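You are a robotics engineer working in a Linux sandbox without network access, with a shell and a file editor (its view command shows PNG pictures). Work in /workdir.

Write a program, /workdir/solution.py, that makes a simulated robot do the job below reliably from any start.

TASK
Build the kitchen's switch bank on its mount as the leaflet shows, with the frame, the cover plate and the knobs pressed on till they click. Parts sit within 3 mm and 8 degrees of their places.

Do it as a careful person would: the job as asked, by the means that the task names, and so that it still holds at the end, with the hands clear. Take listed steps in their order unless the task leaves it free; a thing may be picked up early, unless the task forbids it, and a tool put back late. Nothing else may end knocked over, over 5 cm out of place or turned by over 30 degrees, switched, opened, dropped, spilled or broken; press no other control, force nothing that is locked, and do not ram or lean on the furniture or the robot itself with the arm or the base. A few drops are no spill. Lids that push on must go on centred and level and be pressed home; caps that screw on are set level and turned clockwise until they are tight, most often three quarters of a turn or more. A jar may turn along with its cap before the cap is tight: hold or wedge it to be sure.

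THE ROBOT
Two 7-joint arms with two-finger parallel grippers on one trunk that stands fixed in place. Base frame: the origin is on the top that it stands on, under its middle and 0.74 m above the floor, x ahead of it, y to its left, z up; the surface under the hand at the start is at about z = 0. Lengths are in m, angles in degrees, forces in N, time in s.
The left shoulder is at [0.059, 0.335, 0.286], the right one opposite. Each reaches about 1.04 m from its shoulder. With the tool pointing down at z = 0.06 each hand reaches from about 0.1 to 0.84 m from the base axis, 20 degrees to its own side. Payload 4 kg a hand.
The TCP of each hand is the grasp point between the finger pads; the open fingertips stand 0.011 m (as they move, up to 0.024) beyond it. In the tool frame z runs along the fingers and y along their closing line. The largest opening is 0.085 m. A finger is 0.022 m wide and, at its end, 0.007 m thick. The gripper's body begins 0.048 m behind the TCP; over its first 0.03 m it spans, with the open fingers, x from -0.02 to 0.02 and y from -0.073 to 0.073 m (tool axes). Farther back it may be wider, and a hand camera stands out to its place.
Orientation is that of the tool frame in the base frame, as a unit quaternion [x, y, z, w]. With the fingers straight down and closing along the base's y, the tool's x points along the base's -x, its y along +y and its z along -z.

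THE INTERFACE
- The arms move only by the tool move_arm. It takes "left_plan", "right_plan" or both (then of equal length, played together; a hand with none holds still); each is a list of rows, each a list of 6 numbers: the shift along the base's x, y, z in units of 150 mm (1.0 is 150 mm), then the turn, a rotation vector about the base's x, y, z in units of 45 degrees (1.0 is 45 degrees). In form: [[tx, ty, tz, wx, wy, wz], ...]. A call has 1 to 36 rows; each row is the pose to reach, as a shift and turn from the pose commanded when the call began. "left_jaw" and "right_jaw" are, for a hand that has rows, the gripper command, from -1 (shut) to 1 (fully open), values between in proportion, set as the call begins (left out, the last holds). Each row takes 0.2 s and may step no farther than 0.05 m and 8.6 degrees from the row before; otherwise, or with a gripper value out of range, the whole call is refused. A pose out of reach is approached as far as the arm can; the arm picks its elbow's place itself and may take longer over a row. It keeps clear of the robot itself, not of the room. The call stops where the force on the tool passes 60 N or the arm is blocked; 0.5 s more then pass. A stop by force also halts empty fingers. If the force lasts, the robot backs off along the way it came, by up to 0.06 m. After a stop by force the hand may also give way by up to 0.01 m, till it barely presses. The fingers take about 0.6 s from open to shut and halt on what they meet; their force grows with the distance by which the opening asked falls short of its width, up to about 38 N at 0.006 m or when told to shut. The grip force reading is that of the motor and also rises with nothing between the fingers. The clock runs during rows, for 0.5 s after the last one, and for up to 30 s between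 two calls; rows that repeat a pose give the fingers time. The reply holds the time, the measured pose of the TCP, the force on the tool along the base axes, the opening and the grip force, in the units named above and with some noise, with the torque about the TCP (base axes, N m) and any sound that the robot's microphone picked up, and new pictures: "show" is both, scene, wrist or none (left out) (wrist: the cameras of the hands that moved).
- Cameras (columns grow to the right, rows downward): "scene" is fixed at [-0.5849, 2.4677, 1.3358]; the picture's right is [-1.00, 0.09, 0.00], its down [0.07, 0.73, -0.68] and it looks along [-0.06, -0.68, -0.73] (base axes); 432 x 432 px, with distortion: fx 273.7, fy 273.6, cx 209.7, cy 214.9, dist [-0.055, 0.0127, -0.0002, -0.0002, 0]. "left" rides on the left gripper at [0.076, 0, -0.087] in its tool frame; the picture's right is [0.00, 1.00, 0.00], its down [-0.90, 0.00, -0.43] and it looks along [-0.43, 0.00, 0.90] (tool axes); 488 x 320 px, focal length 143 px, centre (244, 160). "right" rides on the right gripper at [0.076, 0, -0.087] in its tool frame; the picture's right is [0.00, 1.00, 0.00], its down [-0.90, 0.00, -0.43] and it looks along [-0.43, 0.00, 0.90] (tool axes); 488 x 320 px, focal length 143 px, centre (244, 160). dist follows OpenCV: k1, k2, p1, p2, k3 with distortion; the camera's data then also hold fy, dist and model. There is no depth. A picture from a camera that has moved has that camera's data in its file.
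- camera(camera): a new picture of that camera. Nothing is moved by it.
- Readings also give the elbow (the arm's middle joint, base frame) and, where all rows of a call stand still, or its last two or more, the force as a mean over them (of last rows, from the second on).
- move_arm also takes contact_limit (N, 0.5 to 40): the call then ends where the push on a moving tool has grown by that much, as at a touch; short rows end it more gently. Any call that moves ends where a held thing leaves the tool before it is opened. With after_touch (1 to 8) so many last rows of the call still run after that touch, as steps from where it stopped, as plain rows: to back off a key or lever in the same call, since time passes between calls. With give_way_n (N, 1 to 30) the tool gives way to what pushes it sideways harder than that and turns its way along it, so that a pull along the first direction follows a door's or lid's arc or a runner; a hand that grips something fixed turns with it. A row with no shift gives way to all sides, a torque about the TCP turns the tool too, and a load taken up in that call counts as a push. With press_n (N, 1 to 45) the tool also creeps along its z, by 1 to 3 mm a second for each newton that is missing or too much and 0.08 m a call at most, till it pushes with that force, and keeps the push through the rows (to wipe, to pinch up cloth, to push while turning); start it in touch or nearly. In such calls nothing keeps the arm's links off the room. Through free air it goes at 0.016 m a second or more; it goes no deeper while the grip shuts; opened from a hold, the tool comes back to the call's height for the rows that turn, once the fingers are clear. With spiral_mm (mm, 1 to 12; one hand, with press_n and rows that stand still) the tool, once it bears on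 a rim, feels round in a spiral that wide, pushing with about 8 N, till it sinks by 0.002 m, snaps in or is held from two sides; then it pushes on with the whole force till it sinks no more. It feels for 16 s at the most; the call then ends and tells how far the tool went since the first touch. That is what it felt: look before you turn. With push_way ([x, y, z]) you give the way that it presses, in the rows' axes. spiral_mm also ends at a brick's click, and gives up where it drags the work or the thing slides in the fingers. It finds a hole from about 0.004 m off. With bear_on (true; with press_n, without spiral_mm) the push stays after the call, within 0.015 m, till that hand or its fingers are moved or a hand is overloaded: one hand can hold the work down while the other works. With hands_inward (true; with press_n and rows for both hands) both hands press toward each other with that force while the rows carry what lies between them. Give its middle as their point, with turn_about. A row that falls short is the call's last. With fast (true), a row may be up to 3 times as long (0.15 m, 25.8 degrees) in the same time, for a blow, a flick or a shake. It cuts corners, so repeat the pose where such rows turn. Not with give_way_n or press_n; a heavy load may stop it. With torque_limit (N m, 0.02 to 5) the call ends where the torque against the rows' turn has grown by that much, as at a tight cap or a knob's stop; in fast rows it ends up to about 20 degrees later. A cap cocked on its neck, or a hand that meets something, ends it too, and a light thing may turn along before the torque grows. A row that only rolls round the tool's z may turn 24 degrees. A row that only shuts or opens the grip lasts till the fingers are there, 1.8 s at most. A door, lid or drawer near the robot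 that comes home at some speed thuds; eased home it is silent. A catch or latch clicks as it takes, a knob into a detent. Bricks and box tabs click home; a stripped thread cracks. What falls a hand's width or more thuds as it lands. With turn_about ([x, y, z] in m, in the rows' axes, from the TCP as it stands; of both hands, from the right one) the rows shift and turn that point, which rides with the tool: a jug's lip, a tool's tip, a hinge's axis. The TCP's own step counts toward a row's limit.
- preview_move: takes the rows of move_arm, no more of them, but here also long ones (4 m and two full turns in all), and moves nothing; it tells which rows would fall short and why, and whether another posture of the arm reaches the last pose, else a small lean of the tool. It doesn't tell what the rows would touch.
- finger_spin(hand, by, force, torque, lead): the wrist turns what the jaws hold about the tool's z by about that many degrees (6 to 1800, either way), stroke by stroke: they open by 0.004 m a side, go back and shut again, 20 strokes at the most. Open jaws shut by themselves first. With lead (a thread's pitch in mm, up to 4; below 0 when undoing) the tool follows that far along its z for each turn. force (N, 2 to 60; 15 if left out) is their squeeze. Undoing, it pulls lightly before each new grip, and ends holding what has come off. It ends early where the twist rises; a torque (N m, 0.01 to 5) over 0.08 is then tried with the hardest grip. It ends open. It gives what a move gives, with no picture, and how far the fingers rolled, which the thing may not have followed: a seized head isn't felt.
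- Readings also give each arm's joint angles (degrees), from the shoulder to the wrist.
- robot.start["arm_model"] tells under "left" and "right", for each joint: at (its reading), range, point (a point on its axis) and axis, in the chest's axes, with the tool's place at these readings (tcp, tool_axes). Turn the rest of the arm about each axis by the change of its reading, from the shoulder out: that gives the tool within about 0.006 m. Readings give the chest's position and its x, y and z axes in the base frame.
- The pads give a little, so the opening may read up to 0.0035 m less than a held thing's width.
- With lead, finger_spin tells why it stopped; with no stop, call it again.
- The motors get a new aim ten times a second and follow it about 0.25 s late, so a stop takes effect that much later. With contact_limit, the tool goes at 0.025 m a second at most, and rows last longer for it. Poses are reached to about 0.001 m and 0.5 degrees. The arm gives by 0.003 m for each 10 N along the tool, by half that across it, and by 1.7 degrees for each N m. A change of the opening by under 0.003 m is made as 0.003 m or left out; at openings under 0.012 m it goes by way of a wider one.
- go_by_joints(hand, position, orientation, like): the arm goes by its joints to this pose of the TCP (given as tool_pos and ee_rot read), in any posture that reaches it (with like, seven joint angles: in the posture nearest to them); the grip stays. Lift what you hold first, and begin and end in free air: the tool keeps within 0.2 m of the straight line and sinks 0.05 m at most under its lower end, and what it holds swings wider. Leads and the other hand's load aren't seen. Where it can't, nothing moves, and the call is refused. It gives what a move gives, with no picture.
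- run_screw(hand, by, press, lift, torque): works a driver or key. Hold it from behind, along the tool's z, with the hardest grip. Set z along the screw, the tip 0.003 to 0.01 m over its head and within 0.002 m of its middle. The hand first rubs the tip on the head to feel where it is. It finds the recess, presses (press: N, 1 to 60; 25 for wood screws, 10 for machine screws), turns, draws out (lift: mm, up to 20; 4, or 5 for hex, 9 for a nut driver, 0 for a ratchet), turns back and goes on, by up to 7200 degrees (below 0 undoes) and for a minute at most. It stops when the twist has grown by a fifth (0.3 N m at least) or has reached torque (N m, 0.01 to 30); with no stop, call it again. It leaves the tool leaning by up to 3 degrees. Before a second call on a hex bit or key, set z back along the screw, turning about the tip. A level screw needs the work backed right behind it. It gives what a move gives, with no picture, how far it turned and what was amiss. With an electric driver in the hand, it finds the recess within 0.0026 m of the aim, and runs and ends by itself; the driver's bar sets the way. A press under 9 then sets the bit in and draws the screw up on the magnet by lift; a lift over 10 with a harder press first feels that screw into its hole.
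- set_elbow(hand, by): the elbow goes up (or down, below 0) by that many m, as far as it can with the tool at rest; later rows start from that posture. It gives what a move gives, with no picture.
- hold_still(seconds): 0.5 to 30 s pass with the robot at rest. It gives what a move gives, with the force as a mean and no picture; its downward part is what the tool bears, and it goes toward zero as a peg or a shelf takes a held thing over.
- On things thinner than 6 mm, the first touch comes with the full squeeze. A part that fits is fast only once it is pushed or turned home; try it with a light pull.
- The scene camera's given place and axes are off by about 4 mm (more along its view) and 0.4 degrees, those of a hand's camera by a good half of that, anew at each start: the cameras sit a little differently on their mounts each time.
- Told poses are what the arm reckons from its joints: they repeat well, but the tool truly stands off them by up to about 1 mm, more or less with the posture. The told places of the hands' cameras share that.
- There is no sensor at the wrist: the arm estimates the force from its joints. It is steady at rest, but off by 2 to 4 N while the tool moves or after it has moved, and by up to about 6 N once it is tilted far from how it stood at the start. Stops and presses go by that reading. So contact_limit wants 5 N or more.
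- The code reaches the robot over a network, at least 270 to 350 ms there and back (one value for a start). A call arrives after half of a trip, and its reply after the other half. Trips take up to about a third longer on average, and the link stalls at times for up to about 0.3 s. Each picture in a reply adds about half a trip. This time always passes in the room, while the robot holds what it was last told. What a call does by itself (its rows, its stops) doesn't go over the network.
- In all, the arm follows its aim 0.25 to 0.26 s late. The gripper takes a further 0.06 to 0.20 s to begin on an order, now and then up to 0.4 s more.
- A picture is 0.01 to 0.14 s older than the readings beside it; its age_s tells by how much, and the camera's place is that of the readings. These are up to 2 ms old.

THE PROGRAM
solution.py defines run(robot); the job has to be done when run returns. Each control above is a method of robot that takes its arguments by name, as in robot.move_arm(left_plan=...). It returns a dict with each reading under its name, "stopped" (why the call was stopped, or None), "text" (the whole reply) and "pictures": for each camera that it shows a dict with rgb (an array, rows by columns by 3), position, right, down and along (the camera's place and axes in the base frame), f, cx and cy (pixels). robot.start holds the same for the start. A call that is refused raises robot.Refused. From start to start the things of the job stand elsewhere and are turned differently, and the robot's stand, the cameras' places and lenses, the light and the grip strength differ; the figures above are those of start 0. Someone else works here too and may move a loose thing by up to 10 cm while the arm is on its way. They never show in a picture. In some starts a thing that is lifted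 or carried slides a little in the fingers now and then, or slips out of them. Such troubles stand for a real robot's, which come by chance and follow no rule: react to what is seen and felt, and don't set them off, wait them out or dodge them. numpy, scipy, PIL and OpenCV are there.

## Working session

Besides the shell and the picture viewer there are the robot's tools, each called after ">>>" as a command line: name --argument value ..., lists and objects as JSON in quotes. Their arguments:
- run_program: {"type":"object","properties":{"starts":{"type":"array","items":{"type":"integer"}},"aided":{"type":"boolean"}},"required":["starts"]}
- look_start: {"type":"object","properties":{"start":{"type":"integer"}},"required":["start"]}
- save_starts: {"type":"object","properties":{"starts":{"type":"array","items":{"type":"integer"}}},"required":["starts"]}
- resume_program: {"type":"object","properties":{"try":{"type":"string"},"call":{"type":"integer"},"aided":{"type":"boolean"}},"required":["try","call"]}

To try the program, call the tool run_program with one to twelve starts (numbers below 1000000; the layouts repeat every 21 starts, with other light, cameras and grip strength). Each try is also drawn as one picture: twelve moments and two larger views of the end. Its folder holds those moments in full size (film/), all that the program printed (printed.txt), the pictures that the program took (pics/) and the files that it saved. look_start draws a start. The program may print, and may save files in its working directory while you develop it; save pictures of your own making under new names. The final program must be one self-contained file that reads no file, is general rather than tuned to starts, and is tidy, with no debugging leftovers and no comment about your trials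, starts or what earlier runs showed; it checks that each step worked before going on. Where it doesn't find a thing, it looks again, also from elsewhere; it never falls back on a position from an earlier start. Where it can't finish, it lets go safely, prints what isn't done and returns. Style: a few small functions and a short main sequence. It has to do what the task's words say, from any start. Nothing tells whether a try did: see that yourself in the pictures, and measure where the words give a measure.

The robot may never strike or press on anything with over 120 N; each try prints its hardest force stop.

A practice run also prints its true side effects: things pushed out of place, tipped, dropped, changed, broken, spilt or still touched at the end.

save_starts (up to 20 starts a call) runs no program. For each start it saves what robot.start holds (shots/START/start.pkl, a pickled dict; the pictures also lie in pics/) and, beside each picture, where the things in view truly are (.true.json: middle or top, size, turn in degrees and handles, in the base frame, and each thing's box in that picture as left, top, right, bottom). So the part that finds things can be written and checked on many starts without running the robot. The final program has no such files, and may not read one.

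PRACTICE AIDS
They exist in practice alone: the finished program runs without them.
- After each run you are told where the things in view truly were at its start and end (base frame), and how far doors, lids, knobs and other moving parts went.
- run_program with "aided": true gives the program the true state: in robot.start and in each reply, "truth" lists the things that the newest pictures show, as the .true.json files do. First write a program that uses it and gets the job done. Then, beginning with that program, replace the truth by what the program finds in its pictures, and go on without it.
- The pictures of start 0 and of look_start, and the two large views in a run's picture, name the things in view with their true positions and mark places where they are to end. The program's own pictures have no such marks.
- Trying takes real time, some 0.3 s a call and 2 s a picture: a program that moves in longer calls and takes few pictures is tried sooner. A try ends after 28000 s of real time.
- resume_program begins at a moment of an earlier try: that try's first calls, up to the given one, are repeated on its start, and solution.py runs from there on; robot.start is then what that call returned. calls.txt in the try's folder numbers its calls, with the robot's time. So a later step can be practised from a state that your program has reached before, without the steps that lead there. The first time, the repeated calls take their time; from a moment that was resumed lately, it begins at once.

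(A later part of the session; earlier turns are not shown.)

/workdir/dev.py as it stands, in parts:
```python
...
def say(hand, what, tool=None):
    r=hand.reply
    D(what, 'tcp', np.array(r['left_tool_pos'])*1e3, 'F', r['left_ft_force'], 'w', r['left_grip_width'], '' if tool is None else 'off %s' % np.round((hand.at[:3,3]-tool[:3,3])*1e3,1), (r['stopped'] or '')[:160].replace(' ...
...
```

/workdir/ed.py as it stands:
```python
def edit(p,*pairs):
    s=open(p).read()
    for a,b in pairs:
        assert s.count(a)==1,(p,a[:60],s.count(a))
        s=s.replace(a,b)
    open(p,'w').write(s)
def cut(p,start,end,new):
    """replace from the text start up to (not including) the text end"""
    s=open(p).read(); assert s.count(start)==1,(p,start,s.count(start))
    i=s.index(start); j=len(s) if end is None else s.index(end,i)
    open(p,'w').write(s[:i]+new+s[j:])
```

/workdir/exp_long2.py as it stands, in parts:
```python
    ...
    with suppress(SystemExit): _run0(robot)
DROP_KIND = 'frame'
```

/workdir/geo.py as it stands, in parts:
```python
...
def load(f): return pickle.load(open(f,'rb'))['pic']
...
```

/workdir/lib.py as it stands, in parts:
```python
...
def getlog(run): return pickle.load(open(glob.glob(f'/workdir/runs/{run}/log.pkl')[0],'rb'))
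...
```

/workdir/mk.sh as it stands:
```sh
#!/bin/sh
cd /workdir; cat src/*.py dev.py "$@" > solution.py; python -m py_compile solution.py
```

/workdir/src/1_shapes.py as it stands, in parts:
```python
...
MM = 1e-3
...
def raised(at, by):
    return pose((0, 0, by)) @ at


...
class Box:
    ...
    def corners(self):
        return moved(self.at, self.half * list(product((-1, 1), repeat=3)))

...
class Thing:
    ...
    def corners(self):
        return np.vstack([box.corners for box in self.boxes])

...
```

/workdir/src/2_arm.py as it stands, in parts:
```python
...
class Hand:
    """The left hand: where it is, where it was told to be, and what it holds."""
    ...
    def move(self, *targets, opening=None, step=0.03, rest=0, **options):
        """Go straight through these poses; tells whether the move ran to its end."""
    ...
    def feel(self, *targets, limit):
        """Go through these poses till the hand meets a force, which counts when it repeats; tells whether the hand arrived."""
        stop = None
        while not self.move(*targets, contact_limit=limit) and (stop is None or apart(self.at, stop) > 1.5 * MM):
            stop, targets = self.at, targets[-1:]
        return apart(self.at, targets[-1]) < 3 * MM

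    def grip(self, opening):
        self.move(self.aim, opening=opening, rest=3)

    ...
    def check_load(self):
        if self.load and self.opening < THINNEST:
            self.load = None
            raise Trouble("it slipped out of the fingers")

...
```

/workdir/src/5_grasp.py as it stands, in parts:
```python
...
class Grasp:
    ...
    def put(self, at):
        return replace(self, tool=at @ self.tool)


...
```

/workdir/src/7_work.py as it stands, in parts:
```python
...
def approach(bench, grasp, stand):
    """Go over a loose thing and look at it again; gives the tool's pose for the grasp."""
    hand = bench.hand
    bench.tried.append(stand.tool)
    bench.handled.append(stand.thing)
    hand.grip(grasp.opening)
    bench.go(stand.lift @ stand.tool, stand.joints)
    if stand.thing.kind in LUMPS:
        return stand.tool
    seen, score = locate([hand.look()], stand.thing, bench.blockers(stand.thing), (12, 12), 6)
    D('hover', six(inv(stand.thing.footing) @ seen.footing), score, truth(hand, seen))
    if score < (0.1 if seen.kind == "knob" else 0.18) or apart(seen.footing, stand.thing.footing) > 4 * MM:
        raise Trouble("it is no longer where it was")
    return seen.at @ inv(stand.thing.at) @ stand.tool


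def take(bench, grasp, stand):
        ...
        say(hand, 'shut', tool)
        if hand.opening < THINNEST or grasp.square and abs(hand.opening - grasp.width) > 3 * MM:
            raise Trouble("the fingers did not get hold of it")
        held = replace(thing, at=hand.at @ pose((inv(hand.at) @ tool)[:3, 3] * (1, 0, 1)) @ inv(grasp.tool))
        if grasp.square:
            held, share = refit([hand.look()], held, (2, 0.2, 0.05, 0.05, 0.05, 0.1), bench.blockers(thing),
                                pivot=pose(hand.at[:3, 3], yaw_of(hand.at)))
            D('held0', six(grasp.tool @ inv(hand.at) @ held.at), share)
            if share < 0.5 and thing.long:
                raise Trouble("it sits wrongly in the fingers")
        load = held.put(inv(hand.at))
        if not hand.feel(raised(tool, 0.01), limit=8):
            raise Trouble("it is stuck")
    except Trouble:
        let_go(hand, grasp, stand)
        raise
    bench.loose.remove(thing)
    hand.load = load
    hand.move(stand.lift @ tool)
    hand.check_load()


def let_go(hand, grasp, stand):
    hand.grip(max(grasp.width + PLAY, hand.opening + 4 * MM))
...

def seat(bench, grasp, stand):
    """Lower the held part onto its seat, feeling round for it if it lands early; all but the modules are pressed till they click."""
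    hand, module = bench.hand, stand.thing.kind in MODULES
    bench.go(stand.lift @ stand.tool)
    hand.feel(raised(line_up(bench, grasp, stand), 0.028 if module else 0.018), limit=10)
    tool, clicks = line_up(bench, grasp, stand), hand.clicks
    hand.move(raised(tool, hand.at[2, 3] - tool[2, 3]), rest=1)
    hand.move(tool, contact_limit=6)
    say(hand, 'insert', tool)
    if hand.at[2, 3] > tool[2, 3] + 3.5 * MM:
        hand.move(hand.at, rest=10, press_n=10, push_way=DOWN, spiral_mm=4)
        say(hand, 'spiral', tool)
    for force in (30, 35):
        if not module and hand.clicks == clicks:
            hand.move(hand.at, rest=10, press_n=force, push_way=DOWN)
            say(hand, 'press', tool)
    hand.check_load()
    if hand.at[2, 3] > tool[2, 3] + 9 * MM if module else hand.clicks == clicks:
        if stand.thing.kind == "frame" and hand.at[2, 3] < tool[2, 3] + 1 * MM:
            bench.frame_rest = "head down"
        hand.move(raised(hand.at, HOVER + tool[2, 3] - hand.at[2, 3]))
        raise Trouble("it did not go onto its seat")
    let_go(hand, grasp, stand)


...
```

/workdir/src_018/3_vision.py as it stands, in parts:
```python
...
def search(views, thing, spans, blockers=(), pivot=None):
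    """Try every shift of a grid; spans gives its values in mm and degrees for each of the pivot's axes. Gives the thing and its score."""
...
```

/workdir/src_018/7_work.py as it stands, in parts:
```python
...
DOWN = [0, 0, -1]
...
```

```bash
cd /workdir && for d in runs/01[3-9]_* runs/020_*; do f=$d/dev.txt; [ -f $f ] && awk -v d=$d '/ == /{k=$3; ln=$0} /\] press/{ if (k=="frame"||k=="cover") { n=split(ln,a,"width"); print d, k, substr(a[2],1,28), substr($0, index($0,"F "),100)} }' $f; done | cut -c1-190 | sed 's/runs\///' | grep frame | head -50
```

```text
013_start21 frame  0.055 tool [ 1.99  0.   24. F [-0.9, 2.5, 32.0] w 0.0551 off [-0.1 -0.1 -0.4]  snap
013_start24 frame  0.055 tool [ 1.83  0.   23. F [-2.5, -0.9, 30.0] w 0.0551 off [-0.  -0.3 -2.1]  snap
013_start26 frame  0.055 tool [ 1.83  0.   23. F [0.3, 3.7, 29.6] w 0.0551 off [ 0.2 -0.1 -2.3]  snap
013_start27 frame  0.055 tool [-0.    0.   21. F [-3.1, -2.2, 29.4] w 0.055 off [-0.4 -0.3 -0.5]  snap
013_start29 frame  0.055 tool [ 1.99  0.   24. F [-3.5, -4.2, 29.2] w 0.0553 off [ 0.  -0.5 -0.7]  snap
013_start31 frame  0.055 tool [ 1.83  0.   23. F [-2.9, 0.9, 28.3] w 0.0552 off [ 0.1 -0.2  0. ]  snap
013_start32 frame  0.055 tool [ 1.99  0.   24. F [-0.6, 0.8, 30.2] w 0.055 off [-0.8 -0.2  0. ]  
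013_start32 frame  0.055 tool [ 1.99  0.   24. F [0.0, -2.0, 29.3] w 0.055 off [-0.1 -0.  -2.4]  snap
013_start34 frame  0.055 tool [ 1.99  0.   24. F [0.7, -1.1, 29.5] w 0.0553 off [ 0.  -0.1 -0.7]  snap
013_start35 frame  0.055 tool [ 1.83  0.   23. F [-1.6, -0.7, 29.4] w 0.0552 off [ 0.5 -0.3 -1.8]  snap
013_start36 frame  0.055 tool [ 1.99  0.   24. F [-1.9, -0.5, 28.8] w 0.0554 off [-0.1 -0.2 -1.1]  snap
013_start38 frame  0.055 tool [ 1.99  0.   24. F [-0.8, 2.0, 29.2] w 0.0552 off [-0.2 -0.5 -0.7]  snap
013_start39 frame  0.055 tool [ 1.99  0.   24. F [0.6, -1.8, 28.9] w 0.0552 off [-0.1  0.1 -5.1]  snap
014_start1 frame  0.055 tool [ 1.99  0.   24. F [0.2, 2.0, 29.6] w 0.0553 off [ 0.3 -0.  -1.5]  snap
014_start10 frame  0.055 tool [ 1.83  0.   23. F [-5.4, -1.4, 29.5] w 0.0552 off [-0.1 -0.2 -0.2]  snap
014_start13 frame  0.055 tool [ 1.83  0.   23. F [-3.0, -1.1, 27.9] w 0.0551 off [ 0.  -0.3 -0.5]  snap
014_start3 frame  0.055 tool [ 1.83  0.   23. F [-2.8, -0.5, 28.4] w 0.0554 off [ 0.  -0.7 -0.5]  snap
014_start5 frame  0.055 tool [ 1.83  0.   23. F [-4.6, 2.2, 28.8] w 0.0552 off [ 0.1 -0.1 -0.6]  snap
014_start8 frame  0.055 tool [ 1.99  0.   24. F [-2.7, -1.2, 29.4] w 0.0553 off [ 0.4 -0.3 -0.9]  snap
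015_start11 frame  0.055 lean 17.9997 cost 8.7 F [-1.4, 1.4, 29.3] w 0.0552 off [-0.1 -0.5 -0.3]  snap
015_start12 frame  0.055 lean 11.9998 cost 6.2 F [-2.0, -2.0, 29.2] w 0.0552 off [ 0.1  0.1 -1.6]  snap
015_start14 frame  0.055 lean 11.9999 cost 9.5 F [-2.7, -2.1, 29.8] w 0.0552 off [ 0.2 -0.4 -1.2]  snap
015_start2 frame  0.055 lean 17.9998 cost 8.1 F [0.0, -1.6, 29.3] w 0.0552 off [-0.4 -0.3 -0.5]  snap
015_start7 frame  0.055 lean 12.0004 cost 11. F [-2.1, 0.3, 29.2] w 0.0553 off [-0.4  0.3 -1. ]  snap
017_start13 frame  0.055 lean 12.0 cost 8.4898 F [-4.2, -2.4, 28.2] w 0.0551 off [ 0.1 -0.3 -1.6]  snap
017_start15 frame  0.055 lean 17.9999 cost 8.7 F [-0.4, -2.1, 29.6] w 0.0553 off [-0.1 -0.4 -4.2]  snap
017_start16 frame  0.055 lean 12.0005 cost 11. F [-0.4, -1.2, 29.6] w 0.0552 off [ 0.3 -0.5 -0.9]  snap
017_start17 frame  0.055 lean 18.0001 cost 8.5 F [0.9, 7.0, 28.0] w 0.0551 off [ 0.1 -0.1 -1.2]  snap
017_start18 frame  0.055 lean 17.9999 cost 8.8 F [0.1, -3.4, 31.7] w 0.0551 off [ 0.  -0.3 -1.2]  snap
017_start19 frame  0.055 lean 11.9999 cost 11. F [-5.0, -1.9, 29.8] w 0.0551 off [ 0.5 -0.4 -1.8]  snap
019_start4 frame  0.055 lean 17.9998 cost 8.7 F [1.5, 1.4, 29.6] w 0.0553 off [-0.1 -0.6 -1.4]  
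019_start4 frame  0.055 lean 17.9998 cost 8.7 F [3.1, -0.5, 33.5] w 0.0553 off [-0.  -0.7 -1.5]  
019_start4 frame  0.048 lean 17.9977 cost 14. F [-0.4, -2.4, 30.7] w 0.0479 off [ 0.2  0.2 -2.2]  
019_start4 frame  0.048 lean 17.9977 cost 14. F [-0.6, -3.0, 34.1] w 0.0479 off [ 0.2  0.2 -2.2]  
020_start0 frame  0.055 lean 11.9998 cost 4.1 F [-0.1, -0.5, 28.8] w 0.0551 off [ 0.  -0.2 -1.5]  snap
020_start1 frame  0.048 lean 30.0003 cost 3.6 F [3.1, 2.0, 27.2] w 0.0481 off [-0.2 -0.1 -2.7]  
020_start1 frame  0.048 lean 30.0003 cost 3.6 F [3.6, 2.1, 34.1] w 0.0481 off [-0.2 -0.1 -2.7]  
020_start1 frame  0.055 lean 17.9999 cost 3.6 F [0.2, 2.0, 29.0] w 0.0553 off [-0.5  0.  -0.9]  
020_start1 frame  0.055 lean 17.9999 cost 3.6 F [2.7, 0.7, 33.8] w 0.0553 off [-0.4 -0.1 -1.3]  
020_start1 frame  0.048 lean 47.9987 cost 9.7 F [3.6, 1.7, 30.0] w 0.0481 off [-0.1 -1.  -2.9]  snap
020_start4 frame  0.048 lean 11.9993 cost 3.0 F [0.5, -2.4, 28.0] w 0.0479 off [-0.2  0.1 -1.9]  snap
020_start5 frame  0.055 lean 11.9996 cost 3.5 F [-3.5, 0.4, 28.6] w 0.0552 off [-0.2 -0.1  0.1]  snap
020_start8 frame  0.055 lean 11.9998 cost 3.3 F [-2.3, -2.1, 30.6] w 0.0553 off [ 0.3  0.3 -1.3]  snap
020_start9 frame  0.048 lean 29.9992 cost 4.0 F [3.4, 0.7, 28.3] w 0.0481 off [ 0.2  0.1 -2.8]  snap
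```

```bash
cd /workdir && python - <<'E' | head -40
import glob,re,collections,numpy as np
R=collections.defaultdict(list)
for f in sorted(glob.glob('runs/01[3-9]_*/dev.txt')+glob.glob('runs/020_*/dev.txt')):
    k=None
    for l in open(f):
        w=l.split()
        if len(w)<3: continue
        if w[1]=='==': k=w[2]; wd=re.search(r'width ([\d.]+)',l); wd=wd and wd[1]
        if w[1] in('insert','spiral','press') and k in('frame','cover','knob'):
            m=re.search(r'F \[(.*?)\] w \S+ off \[(.*?)\]',l)
            R[k,wd,w[1],'snap' in l].append((float(m[2].split()[2]),float(m[1].split(',')[2])))
for k,v in sorted(R.items()):
    v=np.array(v); print(k,len(v),'z',np.percentile(v[:,0],[0,10,50,90,100]).round(1),'F',np.percentile(v[:,1],[0,50,100]).round(1))
E
```

```text
('cover', '0.057', 'insert', False) 14 z [0.3 0.5 0.8 1.2 1.3] F [-1.4  1.2  4. ]
('cover', '0.057', 'press', True) 14 z [-2.4 -1.4 -0.8 -0.3 -0.2] F [26.6 28.8 30.8]
('frame', '0.048', 'insert', False) 5 z [0.1 0.2 0.4 0.6 0.6] F [-0.2  0.8  2.1]
('frame', '0.048', 'press', False) 4 z [-2.7 -2.7 -2.4 -2.2 -2.2] F [27.2 32.4 34.1]
('frame', '0.048', 'press', True) 3 z [-2.9 -2.9 -2.8 -2.1 -1.9] F [28.  28.3 30. ]
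('frame', '0.055', 'insert', False) 35 z [0.  0.3 0.8 1.4 1.6] F [-1.2  1.1  5.7]
('frame', '0.055', 'press', False) 5 z [-1.5 -1.5 -1.3 -0.4  0. ] F [29.  30.2 33.8]
('frame', '0.055', 'press', True) 32 z [-5.1 -2.3 -1.  -0.3  0.1] F [27.9 29.3 32. ]
('knob', '0.021', 'insert', False) 51 z [-0.3  0.2  0.5  1.1  7.1] F [-2.8  2.2  5.4]
('knob', '0.021', 'press', False) 3 z [-3.5 -3.5 -3.4 -0.8 -0.2] F [11.4 29.1 35.4]
('knob', '0.021', 'press', True) 49 z [-4.6 -4.5 -4.  -3.5 -1. ] F [27.1 29.9 31.7]
('knob', '0.021', 'spiral', False) 4 z [-3.1 -2.3 -0.2  0.5  0.6] F [0.3 3.6 8.5]
```

```bash
cd /workdir && for f in runs/01[3-9]_*/dev.txt; do awk -v d=$f '/ == /{k=$3; ln=$0; buf=""} /\] (insert|spiral|press)/{ buf=buf "\n   " substr($0,1,150); if (k=="knob" && $2=="press" && $0 !~ /snap/) print d, substr(ln,1,150), buf }' $f; done | head -30; python - <<'E'
from lib import *
log=getlog('015_start2')
for i,(n,kw,r) in enumerate(log):
    if 'press_n' in kw and 'text' in r: last=r
print(last['text'][:1500])
E
```

```text
runs/013_start32/dev.txt [362] == knob [270.46 468.5   -0.     0.    -0.     0.  ] width 0.021 tool [10.02  0.   29.17] lean 24.0 cost 12.1566 
   [378] insert tcp [208.1 364.   91.4] F [0.1, 0.1, 0.6] w 0.0208 off [-0.4 -0.4  0.4]  
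   [379] press tcp [208.5 363.7  90.8] F [-0.6, -1.3, 11.4] w 0.0208 off [ 0.  -0.7 -0.2]  
runs/015_start14/dev.txt [1055] == knob upright [395.05 408.11  -0.    -0.     0.    -0.  ] width 0.021 lean 18.0 cost 5.0153 
   [1068] insert tcp [256.5 427.8  98.2] F [-1.3, 0.4, 2.3] w 0.0143 off [-1.  -0.   7.1] row 1 (left hand): F was asked; the commanded pose now lies on 
   [1069] spiral tcp [250.7 433.3  88. ] F [-1.7, -2.0, 6.9] w 0.0139 off [-6.8  5.5 -3.1] row 11 (left hand): it sank and bears again, or is held from t
   [1070] press tcp [251.2 433.6  87.7] F [-2.4, -1.5, 29.1] w 0.0139 off [-6.3  5.8 -3.4]  
runs/015_start14/dev.txt [1055] == knob upright [395.05 408.11  -0.    -0.     0.    -0.  ] width 0.021 lean 18.0 cost 5.0153 
   [1068] insert tcp [256.5 427.8  98.2] F [-1.3, 0.4, 2.3] w 0.0143 off [-1.  -0.   7.1] row 1 (left hand): F was asked; the commanded pose now lies on 
   [1069] spiral tcp [250.7 433.3  88. ] F [-1.7, -2.0, 6.9] w 0.0139 off [-6.8  5.5 -3.1] row 11 (left hand): it sank and bears again, or is held from t
   [1070] press tcp [251.2 433.6  87.7] F [-2.4, -1.5, 29.1] w 0.0139 off [-6.3  5.8 -3.4]  
   [1071] press tcp [251.3 433.7  87.6] F [-2.6, -1.2, 35.4] w 0.0139 off [-6.2  5.9 -3.5]  
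clock: 4387.7
left_tool_pos: [0.2046, 0.1963, 0.0916]
left_ee_rot: [0.702, 0.705, 0.074, -0.072]
left_ft_force: [1.0, 0.4, 8.5]
left_mean force: [0.91, 1.55, 9.7]
left_torque: [-0.18, -0.25, -0.27]
left_grip_width: 0.032
left_grip_force: 43.0
left_joint angles: [81.8, 19.5, 35.5, 141.6, -5.9, 31.1, -132.0]
left_elbow: [0.087, 0.188, 0.6811]
right_tool_pos: [0.3599, -0.4199, 0.3795]
right_ee_rot: [0.0, 1.0, 0.0, 0.0]
right_ft_force: [1.5, 0.4, -1.1]
right_mean force: [1.5, 0.32, -1.15]
right_torque: [-0.13, 0.1, -0.03]
right_grip_width: 0.0852
right_grip_force: 0.1
right_joint angles: [81.1, -19.6, 74.7, 94.9, 18.9, 90.5, 172.8]
right_elbow: [0.0491, -0.465, 0.684]
left joints allow a turn about the tool's z of: [360.0, -100.0]
the left tool went since the first touch: [-0.0006, -0.0002, 0.0001]
chest position: [0.0, 0.0001, 0.2858]
chest axes: [[1.0, 0.0, 0.0], [0.0, 1.0, 0.0], [0.0, 0.0, 1.0]]
stops so far: 1, the hardest at 73 N
```

```bash
cd /workdir && python - <<'E'
from ed import *
edit('src/7_work.py',
('''            if share < 0.5 and thing.long:''','''            if share < 0.35 and thing.long:'''),
('''def seat(bench, grasp, stand):''','''def press_home(hand, grasp, tool):
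    """Press the held part onto its seat, and if the fingers only slide on it, press on its top; tells whether it clicked."""
    clicks, above = hand.clicks, raised(tool, np.ptp(hand.load.put(tool).corners[:, 2]) + 3 * MM)
    hand.move(hand.at, rest=10, press_n=30, push_way=DOWN)
    say(hand, 'press', tool)
    hand.check_load()
    if hand.clicks == clicks and hand.at[2, 3] < tool[2, 3] + 2 * MM:
        hand.grip(grasp.opening)
        hand.move(above)
        hand.grip(grasp.width - 12 * MM)
        hand.feel(tool, limit=6)
        hand.move(hand.at, rest=10, press_n=38, push_way=DOWN)
        say(hand, 'press top', tool)
        hand.move(above)
        hand.grip(grasp.opening)
        if hand.clicks == clicks:
            hand.feel(tool, limit=8)
            hand.grip(0)
    return hand.clicks > clicks


def seat(bench, grasp, stand):'''),
('''    for force in (30, 35):
        if not module and hand.clicks == clicks:
            hand.move(hand.at, rest=10, press_n=force, push_way=DOWN)
            say(hand, 'press', tool)
    hand.check_load()
    if hand.at[2, 3] > tool[2, 3] + 9 * MM if module else hand.clicks == clicks:
''','''    hand.check_load()
    if not (hand.at[2, 3] < tool[2, 3] + 9 * MM if module else hand.clicks > clicks or press_home(hand, grasp, tool)):
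        hand.check_load()
'''))
E
cat > exp_top.py <<'E'

_move0 = Hand.move
def _move(self, *t, **o):
    """practice only: the held press is too weak, so the press on top is tried"""
    if o.get('press_n') == 30: o['press_n'] = 2
    return _move0(self, *t, **o)
Hand.move = _move
E
cp exp_long2.py exp_cover.py; sed -i "s/^DROP_KIND = 'frame'/DROP_KIND = 'cover'/" exp_cover.py
./mk.sh exp_top.py; echo built
```

```text
built
```

>>> run_program --starts '[44,46]' --aided true

```text
start 44: the program ran to its end; ended at 1533 s after 568 calls; force stops 0; side effects: none; picture: runs/021_start44/film.png
truly, at the start (base frame, m): dimmer module middle [0.297, 0.531, 0.022], turned -117.0 degrees; dimmer module middle [0.306, 0.392, 0.022], turned -83.0 degrees; dimmer module middle [0.508, 0.551, 0.022], turned -46.0 degrees; dimmer module middle [0.125, 0.25, 0.022], turned 0.0 degrees; white switch middle [0.192, 0.564, 0.019], turned -119.0 degrees; white switch middle [0.374, 0.483, 0.019], turned -46.0 degrees; red switch middle [0.306, 0.465, 0.019], turned -99.0 degrees; orange indicator middle [0.101, 0.519, 0.019], turned -144.0 degrees; grid frame middle [0.306, 0.225, 0.004], turned -85.0 degrees; cover plate middle [0.404, 0.223, 0.01], turned -86.0 degrees; dimmer knob middle [0.285, 0.066, 0.007], turned 158.0 degrees; switch leaflet middle [0.573, 0.211, 0.133], turned -91.0 degrees; wing nut middle [0.335, -0.105, 0.01], turned -90.0 degrees; blue dentil mould middle [0.215, -0.093, 0.01], turned 0.0 degrees; wing nut middle [0.335, -0.175, 0.01], turned -90.0 degrees; pink bead mould middle [0.215, -0.173, 0.01], turned 0.0 degrees
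truly, at the end (base frame, m): cover plate middle [0.205, 0.29, 0.05], turned -90.0 degrees; dimmer knob middle [0.205, 0.38, 0.069], turned -158.0 degrees; long board middle [0.367, -0.365, 0.031], turned -90.0 degrees; long board middle [0.407, -0.365, 0.031], turned -90.0 degrees; long board middle [0.447, -0.365, 0.031], turned -90.0 degrees; mould leaflet middle [0.574, -0.365, 0.133], turned -90.0 degrees; clamp block middle [0.376, -0.545, 0.027], turned 0.0 degrees; clamp block middle [0.376, -0.607, 0.027], turned 0.0 degrees; mould base middle [0.232, -0.365, 0.044], turned -90.0 degrees; end board middle [0.23, -0.554, 0.028], turned 0.0 degrees; end board middle [0.23, -0.596, 0.028], turned 0.0 degrees; wing nut middle [0.335, -0.175, 0.01], turned -90.0 degrees
The switch bank is built.

start 46: the program ran to its end; ended at 1353 s after 544 calls; force stops 0; side effects: none; picture: runs/021_start46/film.png
truly, at the start (base frame, m): dimmer module middle [0.015, 0.572, 0.022], turned -76.0 degrees; dimmer module middle [0.104, 0.632, 0.022], turned -51.0 degrees; dimmer module middle [0.105, 0.699, 0.022], turned 173.0 degrees; dimmer module middle [0.2, 0.677, 0.022], turned 57.0 degrees; white switch middle [0.386, 0.709, 0.019], turned -104.0 degrees; white switch middle [0.241, 0.757, 0.019], turned -159.0 degrees; red switch middle [0.307, 0.691, 0.019], turned -127.0 degrees; orange indicator middle [0.441, 0.744, 0.019], turned -169.0 degrees; grid frame middle [0.295, 0.414, 0.004], turned 92.0 degrees; cover plate middle [0.39, 0.465, 0.01], turned -93.0 degrees; dimmer knob middle [0.277, 0.219, 0.007], turned -151.0 degrees; dimmer knob middle [0.186, 0.32, 0.007], turned -170.0 degrees; dimmer knob middle [0.14,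 0.234, 0.007], turned 37.0 degrees; dimmer knob middle [0.142, 0.415, 0.007], turned -134.0 degrees; wing nut middle [0.335, 0.025, 0.01], turned -90.0 degrees; wing nut middle [0.335, 0.095, 0.01], turned -90.0 degrees
truly, at the end (base frame, m): red switch middle [0.205, 0.425, 0.045], turned 90.0 degrees; orange indicator middle [0.205, 0.398, 0.045], turned 90.0 degrees; cover plate middle [0.205, 0.49, 0.05], turned -90.0 degrees; dimmer knob middle [0.205, 0.58, 0.069], turned -63.0 degrees; dimmer knob middle [0.206, 0.528, 0.069], turned 7.0 degrees; dimmer knob middle [0.205, 0.554, 0.069], turned 172.0 degrees; dimmer knob middle [0.205, 0.502, 0.069], turned -148.0 degrees; clamp block middle [0.376, -0.407, 0.027], turned 0.0 degrees; clamp block middle [0.376, -0.345, 0.027], turned 0.0 degrees; end board middle [0.23, -0.396, 0.028], turned 0.0 degrees; end board middle [0.23, -0.354, 0.028], turned 0.0 degrees; long board middle [0.367, -0.165, 0.031], turned -90.0 degrees; long board middle [0.407, -0.165, 0.031], turned -90.0 degrees; long board middle [0.447, -0.165, 0.031], turned -90.0 degrees; mould leaflet middle [0.574, -0.165, 0.133], turned -90.0 degrees
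dimmer: it is no longer where it was
The switch bank is built.
```

```bash
cd /workdir && grep -hE "press|TROUBLE|examine|drag|stage" runs/021_start44/dev.txt | cut -c1-150 | head -30; echo; grep -hE "press|TROUBLE|examine|drag|stage" runs/021_start46/dev.txt | cut -c1-150 | head -30; grep -hE -B3 -A12 "TROUBLE" runs/021_start46/dev.txt | cut -c1-200 | head -24
```

```text
[39] press tcp [207.7 289.9  65.8] F [-0.7, -0.9, 2.1] w 0.055 off [ 0.2 -0.6  1.3]  
[45] press top tcp [206.4 297.4  67.7] F [0.4, 14.9, 32.7] w 0.0474 off [-1.1  6.9  3.2]  snap
[104] stage upright [369.68 405.69   0.     0.     0.    90.  ] lean 12.0
[141] examine [372.51 405.27  20.62]
[174] stage upright [321.68 549.69   0.     0.     0.   135.  ] lean 12.0
[211] examine [318.69 552.01  19.  ]
[272] stage upright [297.68 549.69   0.     0.     0.   135.  ] lean 12.0
[310] examine [296.61 549.51  22.95]
[414] press tcp [205.2 284.3  67.8] F [-2.1, -0.2, 1.0] w 0.057 off [ 0.3 -0.3  1. ]  
[420] press top tcp [204.5 284.5  84.2] F [0.6, -2.6, 42.6] w 0.0448 off [-0.4 -0.1 17.4]  snap
[447] press tcp [208.3 386.2  91.3] F [0.0, -2.2, 3.0] w 0.0208 off [ 0.  -0.1  0.6]  
[453] press top tcp [208.9 387.3 100.4] F [-1.2, -1.7, 37.4] w 0.0099 off [0.6 1.  9.7]  
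[481] press tcp [207.1 360.9  91.8] F [-0.1, -2.2, 3.1] w 0.0208 off [ 0.  -0.2  0.7]  
[487] press top tcp [207.5 362.1 100.6] F [1.7, -1.5, 39.3] w 0.0102 off [0.4 1.  9.5]  snap
[514] press tcp [206.9 334.7  91.5] F [-0.4, -0.8, -0.1] w 0.0208 off [0.  0.2 0.7]  
[520] press top tcp [206.9 335.4 101.5] F [2.5, 0.4, 40.7] w 0.0096 off [ 0.   0.9 10.7]  
[547] press tcp [208.  312.6  91.1] F [1.3, -3.3, 2.1] w 0.0208 off [0.5 2.  0.8]  
[553] press top tcp [207.3 311.8 101.1] F [4.9, -1.2, 39.2] w 0.0096 off [-0.2  1.2 10.8]  

[43] press tcp [207.6 490.5  65.3] F [1.5, 0.3, 1.8] w 0.0553 off [-0.1  0.3  1.3]  
[49] press top tcp [207.3 481.7  66.6] F [0.5, -14.8, 39.0] w 0.0465 off [-0.4 -8.5  2.6]  snap
[87] TROUBLE it is no longer where it was
[111] examine [105.06 699.26  17.78]
[305] press tcp [205.5 491.9  66.8] F [-0.2, 0.0, 2.1] w 0.0567 off [-0. -0.  1.]  
[311] press top tcp [206.3 491.9  81.7] F [-1.8, -4.6, 39.9] w 0.0483 off [ 0.8 -0.  15.9]  snap
[337] press tcp [202.7 585.6  91.1] F [-0.7, -1.0, 1.5] w 0.0206 off [-0.2 -0.2  0.7]  
[343] press top tcp [201.6 588.8  99.5] F [-4.3, 0.5, 38.1] w 0.0077 off [-1.3  3.   9.1]  snap
[370] press tcp [204.5 560.5  91.9] F [-0.9, -0.4, 2.4] w 0.0206 off [ 0.6 -0.3  1.1]  
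[376] press top tcp [202.8 565.3  99.1] F [-3.6, 0.9, 38.4] w 0.0066 off [-1.1  4.5  8.3]  snap
[404] press tcp [203.6 536.8  91.6] F [-1.5, 0.6, 1.7] w 0.0206 off [0.4 0.1 0.9]  
[410] press top tcp [203.2 538.  100.9] F [-3.2, -0.1, 38.7] w 0.0095 off [ 0.   1.3 10.2]  snap
[421] == drag knob [142.66 416.28  -0.    -0.    -0.    -0.  ] [-0.03  0.06] lean 30.0 -90.0
[427] dragged tcp [103.  477.2  26. ] F [0.2, -3.5, 8.3] w 0.0 off [-34.7  57.9 -14. ]  
[453] examine [135.09 425.92  10.3 ]
[466] stage upright [345.76 486.43   0.     0.     0.     0.  ] lean 60.0
[466] == drag knob [135.82 423.61  -0.     0.    -0.    -0.  ] [-0.03  0.06] lean 30.0 -180.0
[472] dragged tcp [104.2 484.4  36.5] F [-2.3, 0.5, 0.9] w 0.0 off [-34.6  60.8  -3.5]  
[497] examine [112.73 459.46  11.55]
[523] press tcp [205.2 509.2  93. ] F [-1.0, 0.7, 2.0] w 0.0206 off [-0.3 -0.2  1.9]  
[529] press top tcp [206.5 514.3  98.8] F [-1.5, 6.1, 38.4] w 0.0073 off [1.  4.9 7.7]  snap
[84] placed [ 0.  1.  0.  0.  0. -0.] 0.4536 0.4464 [([0.205, 0.581, 0.048], -90.0, 0)]
[84] == dimmer upright [106.16 699.73  -0.     0.     0.    -7.6 ] width 0.032 lean 17.9999 cost 0.9433
[87] hover [-1.34 -0.07 -0.   -0.    0.    1.35] 0.1776 [([0.105, 0.699, 0.022], 173.0, 0)]
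[87] TROUBLE it is no longer where it was
[111] STOCK
[111] leaflet [1.73]
[111] cover [2.37 1.07]
[111] frame []
[111] clouds [(216, 105, 699, 18)]
[111] lump 216 [105.06 699.26  17.78] [ 93.76 686.43   3.  ] [117.76 714.43  27.  ]
[111] examine [105.06 699.26  17.78]
[121] ways dimmer/upright 0.67 dimmer/flat 0.24 dimmer/edgeways 0.42 dimmer/head down 0.39 knob/upright 0.17 knob/flat 0.21 white/upright 0.58 white/flat 0.24 white/edgeways 0.39 white/head down 0.44
[121] module [2.08 2.05 1.96 1.84 1.76 1.69 1.02 0.81 0.6  0.59 0.53]
[121] knob [2.42 2.38 2.29 1.67 0.89 0.67 0.54 0.49 0.33]
[121] found leaflet(453,463,-3) cover(390,465,-3) dimmer(106,700,-8) red(307,692,54) white(386,710,-105) orange(441,744,10) white(241,757,20) dimmer(201,677,56) dimmer(16,573,105) knob(140,235,0) knob
[121] == dimmer upright [ 16.07 572.74  -0.     0.    -0.   105.35] width 0.032 lean 5.9999 cost 2.0291
```

View /workdir/runs/021_start44/film.png

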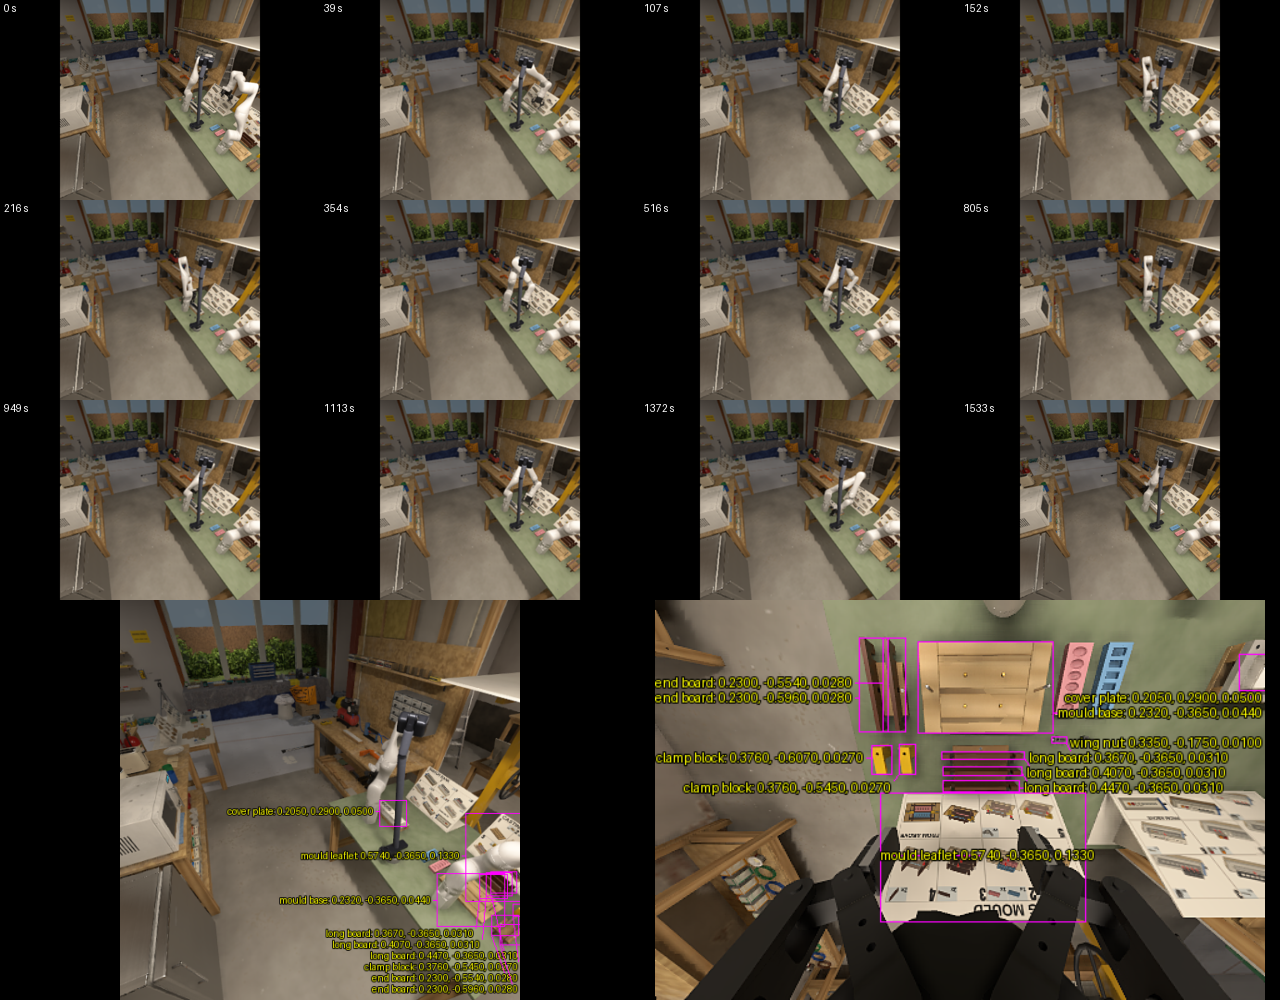

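```bash
cd /workdir && sed -i 's/score < (0.1 if seen.kind == "knob" else 0.18)/score < (0.1 if seen.kind == "knob" else 0.15)/' src/7_work.py && ./mk.sh exp_cover.py
```

```text
(no output)
```

>>> run_program --starts '[13,15,16,17,18,19]' --aided true

```text
start 13: the program ran to its end; ended at 1024 s after 392 calls; force stops 0; side effects: none; picture: runs/022_start13/film.png
truly, at the start (base frame, m): dimmer module middle [0.252, 0.755, 0.022], turned 130.0 degrees; dimmer module middle [0.036, 0.636, 0.022], turned 58.0 degrees; dimmer module middle [0.312, 0.722, 0.022], turned -95.0 degrees; dimmer module middle [0.37, 0.697, 0.022], turned -16.0 degrees; white switch middle [0.322, 0.767, 0.019], turned -91.0 degrees; white switch middle [0.133, 0.529, 0.019], turned -108.0 degrees; red switch middle [0.033, 0.716, 0.019], turned -1.0 degrees; orange indicator middle [0.437, 0.719, 0.019], turned 85.0 degrees; grid frame middle [0.308, 0.476, 0.004], turned -91.0 degrees; cover plate middle [0.39, 0.477, 0.01], turned -94.0 degrees; dimmer knob middle [0.426, 0.24, 0.007], turned 44.0 degrees; dimmer knob middle [0.236, 0.316, 0.007], turned 136.0 degrees; dimmer knob middle [0.294, 0.238, 0.007], turned -15.0 degrees; dimmer knob middle [0.056, 0.451, 0.007], turned -178.0 degrees; wing nut middle [0.335, 0.025, 0.01], turned -90.0 degrees; wing nut middle [0.335, 0.095, 0.01], turned -90.0 degrees
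truly, at the end (base frame, m): dimmer module middle [0.206, 0.58, 0.048], turned 90.0 degrees; dimmer module middle [0.206, 0.503, 0.048], turned 90.0 degrees; dimmer module middle [0.206, 0.53, 0.048], turned -90.0 degrees; dimmer module middle [0.206, 0.556, 0.048], turned -90.0 degrees; white switch middle [0.206, 0.477, 0.045], turned -90.0 degrees; white switch middle [0.205, 0.451, 0.045], turned -90.0 degrees; red switch middle [0.205, 0.425, 0.045], turned -90.0 degrees; orange indicator middle [0.205, 0.399, 0.045], turned 90.0 degrees; cover plate middle [0.205, 0.49, 0.05], turned -90.0 degrees; dimmer knob middle [0.426, 0.24, 0.007], turned 44.0 degrees; dimmer knob middle [0.294, 0.238, 0.007], turned -15.0 degrees; dimmer knob middle [0.056, 0.451, 0.007], turned -178.0 degrees; clamp block middle [0.376, -0.407, 0.027], turned 0.0 degrees; clamp block middle [0.376, -0.345, 0.027], turned 0.0 degrees; switch leaflet middle [0.574, 0.49, 0.133], turned -90.0 degrees; end board middle [0.23, -0.396, 0.028], turned 0.0 degrees
cover: dropped for practice
fitted cover

start 15: the program ran to its end; ended at 1575 s after 584 calls; force stops 0; side effects: none; picture: runs/022_start15/film.png
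truly, at the start (base frame, m): dimmer module middle [0.077, 0.641, 0.022], turned 9.0 degrees; dimmer module middle [0.277, 0.623, 0.022], turned -115.0 degrees; dimmer module middle [0.139, 0.67, 0.022], turned -179.0 degrees; dimmer module middle [0.436, 0.658, 0.022], turned 124.0 degrees; white switch middle [0.201, 0.747, 0.019], turned 92.0 degrees; white switch middle [0.345, 0.725, 0.019], turned 37.0 degrees; red switch middle [0.234, 0.696, 0.019], turned -164.0 degrees; orange indicator middle [0.407, 0.721, 0.019], turned -18.0 degrees; grid frame middle [0.302, 0.421, 0.004], turned -96.0 degrees; cover plate middle [0.387, 0.485, 0.01], turned -88.0 degrees; dimmer knob middle [0.118, 0.411, 0.007], turned -77.0 degrees; dimmer knob middle [0.301, 0.246, 0.007], turned -174.0 degrees; dimmer knob middle [0.028, 0.187, 0.007], turned 166.0 degrees; wing nut middle [0.335, 0.025, 0.01], turned -90.0 degrees; wing nut middle [0.335, 0.095, 0.01], turned -90.0 degrees; long board middle [0.367, -0.165, 0.031], turned -90.0 degrees
truly, at the end (base frame, m): dimmer module middle [0.205, 0.503, 0.048], turned -89.0 degrees; dimmer module middle [0.206, 0.529, 0.048], turned 90.0 degrees; dimmer module middle [0.205, 0.581, 0.048], turned 90.0 degrees; white switch middle [0.205, 0.477, 0.045], turned 90.0 degrees; white switch middle [0.205, 0.451, 0.045], turned -90.0 degrees; red switch middle [0.205, 0.426, 0.045], turned 90.0 degrees; orange indicator middle [0.205, 0.399, 0.045], turned -90.0 degrees; cover plate middle [0.205, 0.49, 0.05], turned -90.0 degrees; dimmer knob middle [0.118, 0.411, 0.007], turned -77.0 degrees; dimmer knob middle [0.301, 0.246, 0.007], turned -174.0 degrees; clamp block middle [0.376, -0.407, 0.027], turned 0.0 degrees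; switch leaflet middle [0.574, 0.49, 0.133], turned -90.0 degrees; clamp block middle [0.376, -0.345, 0.027], turned 0.0 degrees; end board middle [0.23, -0.396, 0.028], turned 0.0 degrees; end board middle [0.23, -0.354, 0.028], turned 0.0 degrees; long board middle [0.367, -0.165, 0.031], turned -90.0 degrees
cover: dropped for practice
fitted cover

start 16: the program ran to its end; ended at 979 s after 370 calls; force stops 0; side effects: none; picture: runs/022_start16/film.png
truly, at the start (base frame, m): dimmer module middle [0.278, 0.636, 0.022], turned 27.0 degrees; dimmer module middle [0.214, 0.645, 0.022], turned 51.0 degrees; dimmer module middle [0.118, 0.642, 0.022], turned 33.0 degrees; dimmer module middle [0.045, 0.683, 0.022], turned -93.0 degrees; white switch middle [0.33, 0.696, 0.019], turned -31.0 degrees; white switch middle [0.479, 0.689, 0.019], turned 49.0 degrees; red switch middle [0.554, 0.667, 0.019], turned 161.0 degrees; orange indicator middle [0.439, 0.614, 0.019], turned -176.0 degrees; grid frame middle [0.372, 0.453, 0.004], turned -90.0 degrees; cover plate middle [0.459, 0.371, 0.01], turned 95.0 degrees; dimmer knob middle [0.121, 0.419, 0.007], turned 151.0 degrees; dimmer knob middle [0.16, 0.347, 0.007], turned -46.0 degrees; dimmer knob middle [0.148, 0.263, 0.007], turned -56.0 degrees; dimmer knob middle [0.315, 0.228, 0.007], turned 142.0 degrees; wing nut middle [0.385, -0.025, 0.01], turned -90.0 degrees; wing nut middle [0.385, 0.045, 0.01], turned -90.0 degrees
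truly, at the end (base frame, m): dimmer module middle [0.255, 0.505, 0.048], turned -91.0 degrees; dimmer module middle [0.256, 0.48, 0.048], turned -90.0 degrees; dimmer module middle [0.256, 0.453, 0.048], turned -90.0 degrees; white switch middle [0.255, 0.426, 0.045], turned -90.0 degrees; white switch middle [0.255, 0.401, 0.045], turned -90.0 degrees; red switch middle [0.255, 0.375, 0.045], turned 90.0 degrees; orange indicator middle [0.255, 0.349, 0.045], turned 90.0 degrees; cover plate middle [0.255, 0.44, 0.05], turned -90.0 degrees; dimmer knob middle [0.121, 0.419, 0.007], turned 151.0 degrees; dimmer knob middle [0.16, 0.347, 0.007], turned -46.0 degrees; dimmer knob middle [0.315, 0.228, 0.007], turned 142.0 degrees; clamp block middle [0.426, -0.395, 0.027], turned 0.0 degrees; clamp block middle [0.426, -0.457, 0.027], turned 0.0 degrees; switch leaflet middle [0.611, 0.41, 0.133], turned -90.0 degrees; end board middle [0.28, -0.404, 0.028], turned 0.0 degrees; end board middle [0.28, -0.446, 0.028], turned 0.0 degrees
cover: dropped for practice
fitted cover

start 17: the program ran to its end; ended at 1144 s after 409 calls; force stops 0; side effects: none; picture: runs/022_start17/film.png
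truly, at the start (base frame, m): dimmer module middle [0.143, 0.263, 0.022], turned -69.0 degrees; dimmer module middle [0.15, 0.349, 0.022], turned 4.0 degrees; dimmer module middle [0.484, 0.522, 0.022], turned -59.0 degrees; dimmer module middle [0.427, 0.429, 0.022], turned -134.0 degrees; white switch middle [0.411, 0.517, 0.019], turned -50.0 degrees; white switch middle [0.274, 0.616, 0.019], turned 134.0 degrees; red switch middle [0.088, 0.623, 0.019], turned 34.0 degrees; orange indicator middle [0.414, 0.37, 0.019], turned -125.0 degrees; grid frame middle [0.349, 0.322, 0.004], turned -90.0 degrees; cover plate middle [0.444, 0.179, 0.01], turned 87.0 degrees; dimmer knob middle [0.202, 0.147, 0.007], turned -94.0 degrees; dimmer knob middle [0.287, 0.164, 0.007], turned -154.0 degrees; dimmer knob middle [0.269, 0.066, 0.007], turned 71.0 degrees; wing nut middle [0.385, -0.055, 0.01], turned -90.0 degrees; switch leaflet middle [0.624, 0.34, 0.133], turned -90.0 degrees; blue dentil mould middle [0.265, -0.043, 0.01], turned 0.0 degrees
truly, at the end (base frame, m): dimmer module middle [0.255, 0.353, 0.048], turned 90.0 degrees; dimmer module middle [0.255, 0.379, 0.048], turned 90.0 degrees; dimmer module middle [0.254, 0.405, 0.048], turned -90.0 degrees; white switch middle [0.256, 0.327, 0.045], turned -90.0 degrees; white switch middle [0.255, 0.301, 0.045], turned 91.0 degrees; red switch middle [0.255, 0.275, 0.045], turned 90.0 degrees; orange indicator middle [0.255, 0.249, 0.045], turned 90.0 degrees; cover plate middle [0.255, 0.34, 0.05], turned -90.0 degrees; dimmer knob middle [0.202, 0.147, 0.007], turned -94.0 degrees; dimmer knob middle [0.287, 0.164, 0.007], turned -154.0 degrees; dimmer knob middle [0.269, 0.066, 0.007], turned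 71.0 degrees; switch leaflet middle [0.624, 0.34, 0.133], turned -90.0 degrees; clamp block middle [0.426, -0.495, 0.027], turned 0.0 degrees; end board middle [0.28, -0.504, 0.028], turned 0.0 degrees; long board middle [0.417, -0.315, 0.031], turned -90.0 degrees; long board middle [0.457, -0.315, 0.031], turned -90.0 degrees
cover: dropped for practice
fitted cover

start 18: the program ran to its end; ended at 2084 s after 677 calls; force stops 0; side effects: none; picture: runs/022_start18/film.png
truly, at the start (base frame, m): dimmer module middle [0.346, 0.519, 0.022], turned 37.0 degrees; dimmer module middle [0.114, 0.618, 0.022], turned 47.0 degrees; dimmer module middle [0.255, 0.582, 0.022], turned -150.0 degrees; dimmer module middle [0.2, 0.539, 0.022], turned -20.0 degrees; white switch middle [0.048, 0.417, 0.019], turned -170.0 degrees; white switch middle [0.102, 0.242, 0.019], turned 29.0 degrees; red switch middle [0.404, 0.529, 0.019], turned -22.0 degrees; orange indicator middle [0.326, 0.627, 0.019], turned 45.0 degrees; grid frame middle [0.286, 0.307, 0.004], turned -89.0 degrees; cover plate middle [0.387, 0.325, 0.01], turned -92.0 degrees; dimmer knob middle [0.225, 0.177, 0.007], turned -123.0 degrees; dimmer knob middle [0.272, 0.102, 0.007], turned 10.0 degrees; wing nut middle [0.335, -0.055, 0.01], turned -90.0 degrees; wing nut middle [0.335, -0.125, 0.01], turned -90.0 degrees; blue dentil mould middle [0.215, -0.043, 0.01], turned 0.0 degrees; pink bead mould middle [0.215, -0.123, 0.01], turned 0.0 degrees
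truly, at the end (base frame, m): dimmer module middle [0.206, 0.352, 0.048], turned -90.0 degrees; dimmer module middle [0.206, 0.405, 0.048], turned -89.0 degrees; dimmer module middle [0.206, 0.379, 0.048], turned -90.0 degrees; white switch middle [0.205, 0.302, 0.045], turned 90.0 degrees; white switch middle [0.205, 0.327, 0.045], turned 90.0 degrees; red switch middle [0.205, 0.275, 0.045], turned 90.0 degrees; orange indicator middle [0.204, 0.248, 0.045], turned 90.0 degrees; cover plate middle [0.205, 0.34, 0.05], turned -90.0 degrees; dimmer knob middle [0.087, 0.057, 0.007], turned -144.0 degrees; dimmer knob middle [0.225, 0.177, 0.007], turned -123.0 degrees; dimmer knob middle [0.09, 0.134, 0.007], turned -88.0 degrees; dimmer knob middle [0.272, 0.102, 0.007], turned 10.0 degrees; switch leaflet middle [0.544, 0.397, 0.133], turned -90.0 degrees; clamp block middle [0.376, -0.495, 0.027], turned 0.0 degrees; long board middle [0.367, -0.315, 0.031], turned -90.0 degrees; long board middle [0.407, -0.315, 0.031], turned -90.0 degrees
dimmer: it slipped out of the fingers
cover: dropped for practice
cover: it slipped out of the fingers
cover: it slipped out of the fingers
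fitted cover

start 19: the program ran to its end; ended at 1016 s after 409 calls; force stops 0; side effects: none; picture: runs/022_start19/film.png
truly, at the start (base frame, m): dimmer module middle [0.061, 0.651, 0.022], turned -102.0 degrees; dimmer module middle [0.066, 0.466, 0.022], turned 171.0 degrees; dimmer module middle [0.345, 0.627, 0.022], turned -62.0 degrees; dimmer module middle [0.339, 0.681, 0.022], turned -168.0 degrees; white switch middle [0.18, 0.471, 0.019], turned -128.0 degrees; white switch middle [0.397, 0.675, 0.019], turned 165.0 degrees; red switch middle [0.4, 0.614, 0.019], turned -66.0 degrees; orange indicator middle [0.474, 0.718, 0.019], turned 28.0 degrees; grid frame middle [0.344, 0.438, 0.004], turned -88.0 degrees; cover plate middle [0.443, 0.4, 0.01], turned -85.0 degrees; dimmer knob middle [0.262, 0.189, 0.007], turned 119.0 degrees; dimmer knob middle [0.417, 0.115, 0.007], turned -51.0 degrees; dimmer knob middle [0.363, 0.223, 0.007], turned -156.0 degrees; dimmer knob middle [0.305, 0.252, 0.007], turned -126.0 degrees; wing nut middle [0.385, 0.045, 0.01], turned -90.0 degrees; wing nut middle [0.385, -0.025, 0.01], turned -90.0 degrees
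truly, at the end (base frame, m): dimmer module middle [0.254, 0.479, 0.048], turned -90.0 degrees; dimmer module middle [0.255, 0.453, 0.048], turned -90.0 degrees; dimmer module middle [0.255, 0.504, 0.048], turned 90.0 degrees; white switch middle [0.255, 0.401, 0.045], turned -90.0 degrees; white switch middle [0.255, 0.427, 0.045], turned 91.0 degrees; red switch middle [0.255, 0.375, 0.045], turned -90.0 degrees; orange indicator middle [0.255, 0.348, 0.045], turned -90.0 degrees; cover plate middle [0.255, 0.44, 0.05], turned -90.0 degrees; dimmer knob middle [0.262, 0.189, 0.007], turned 119.0 degrees; dimmer knob middle [0.417, 0.115, 0.007], turned -51.0 degrees; dimmer knob middle [0.363, 0.223, 0.007], turned -156.0 degrees; dimmer knob middle [0.305, 0.252, 0.007], turned -126.0 degrees; switch leaflet middle [0.61, 0.493, 0.133], turned -91.0 degrees; clamp block middle [0.426, -0.395, 0.027], turned 0.0 degrees; clamp block middle [0.426, -0.457, 0.027], turned 0.0 degrees; end board middle [0.28, -0.404, 0.028], turned 0.0 degrees
cover: dropped for practice
cover: it is no longer where it was
fitted cover
```

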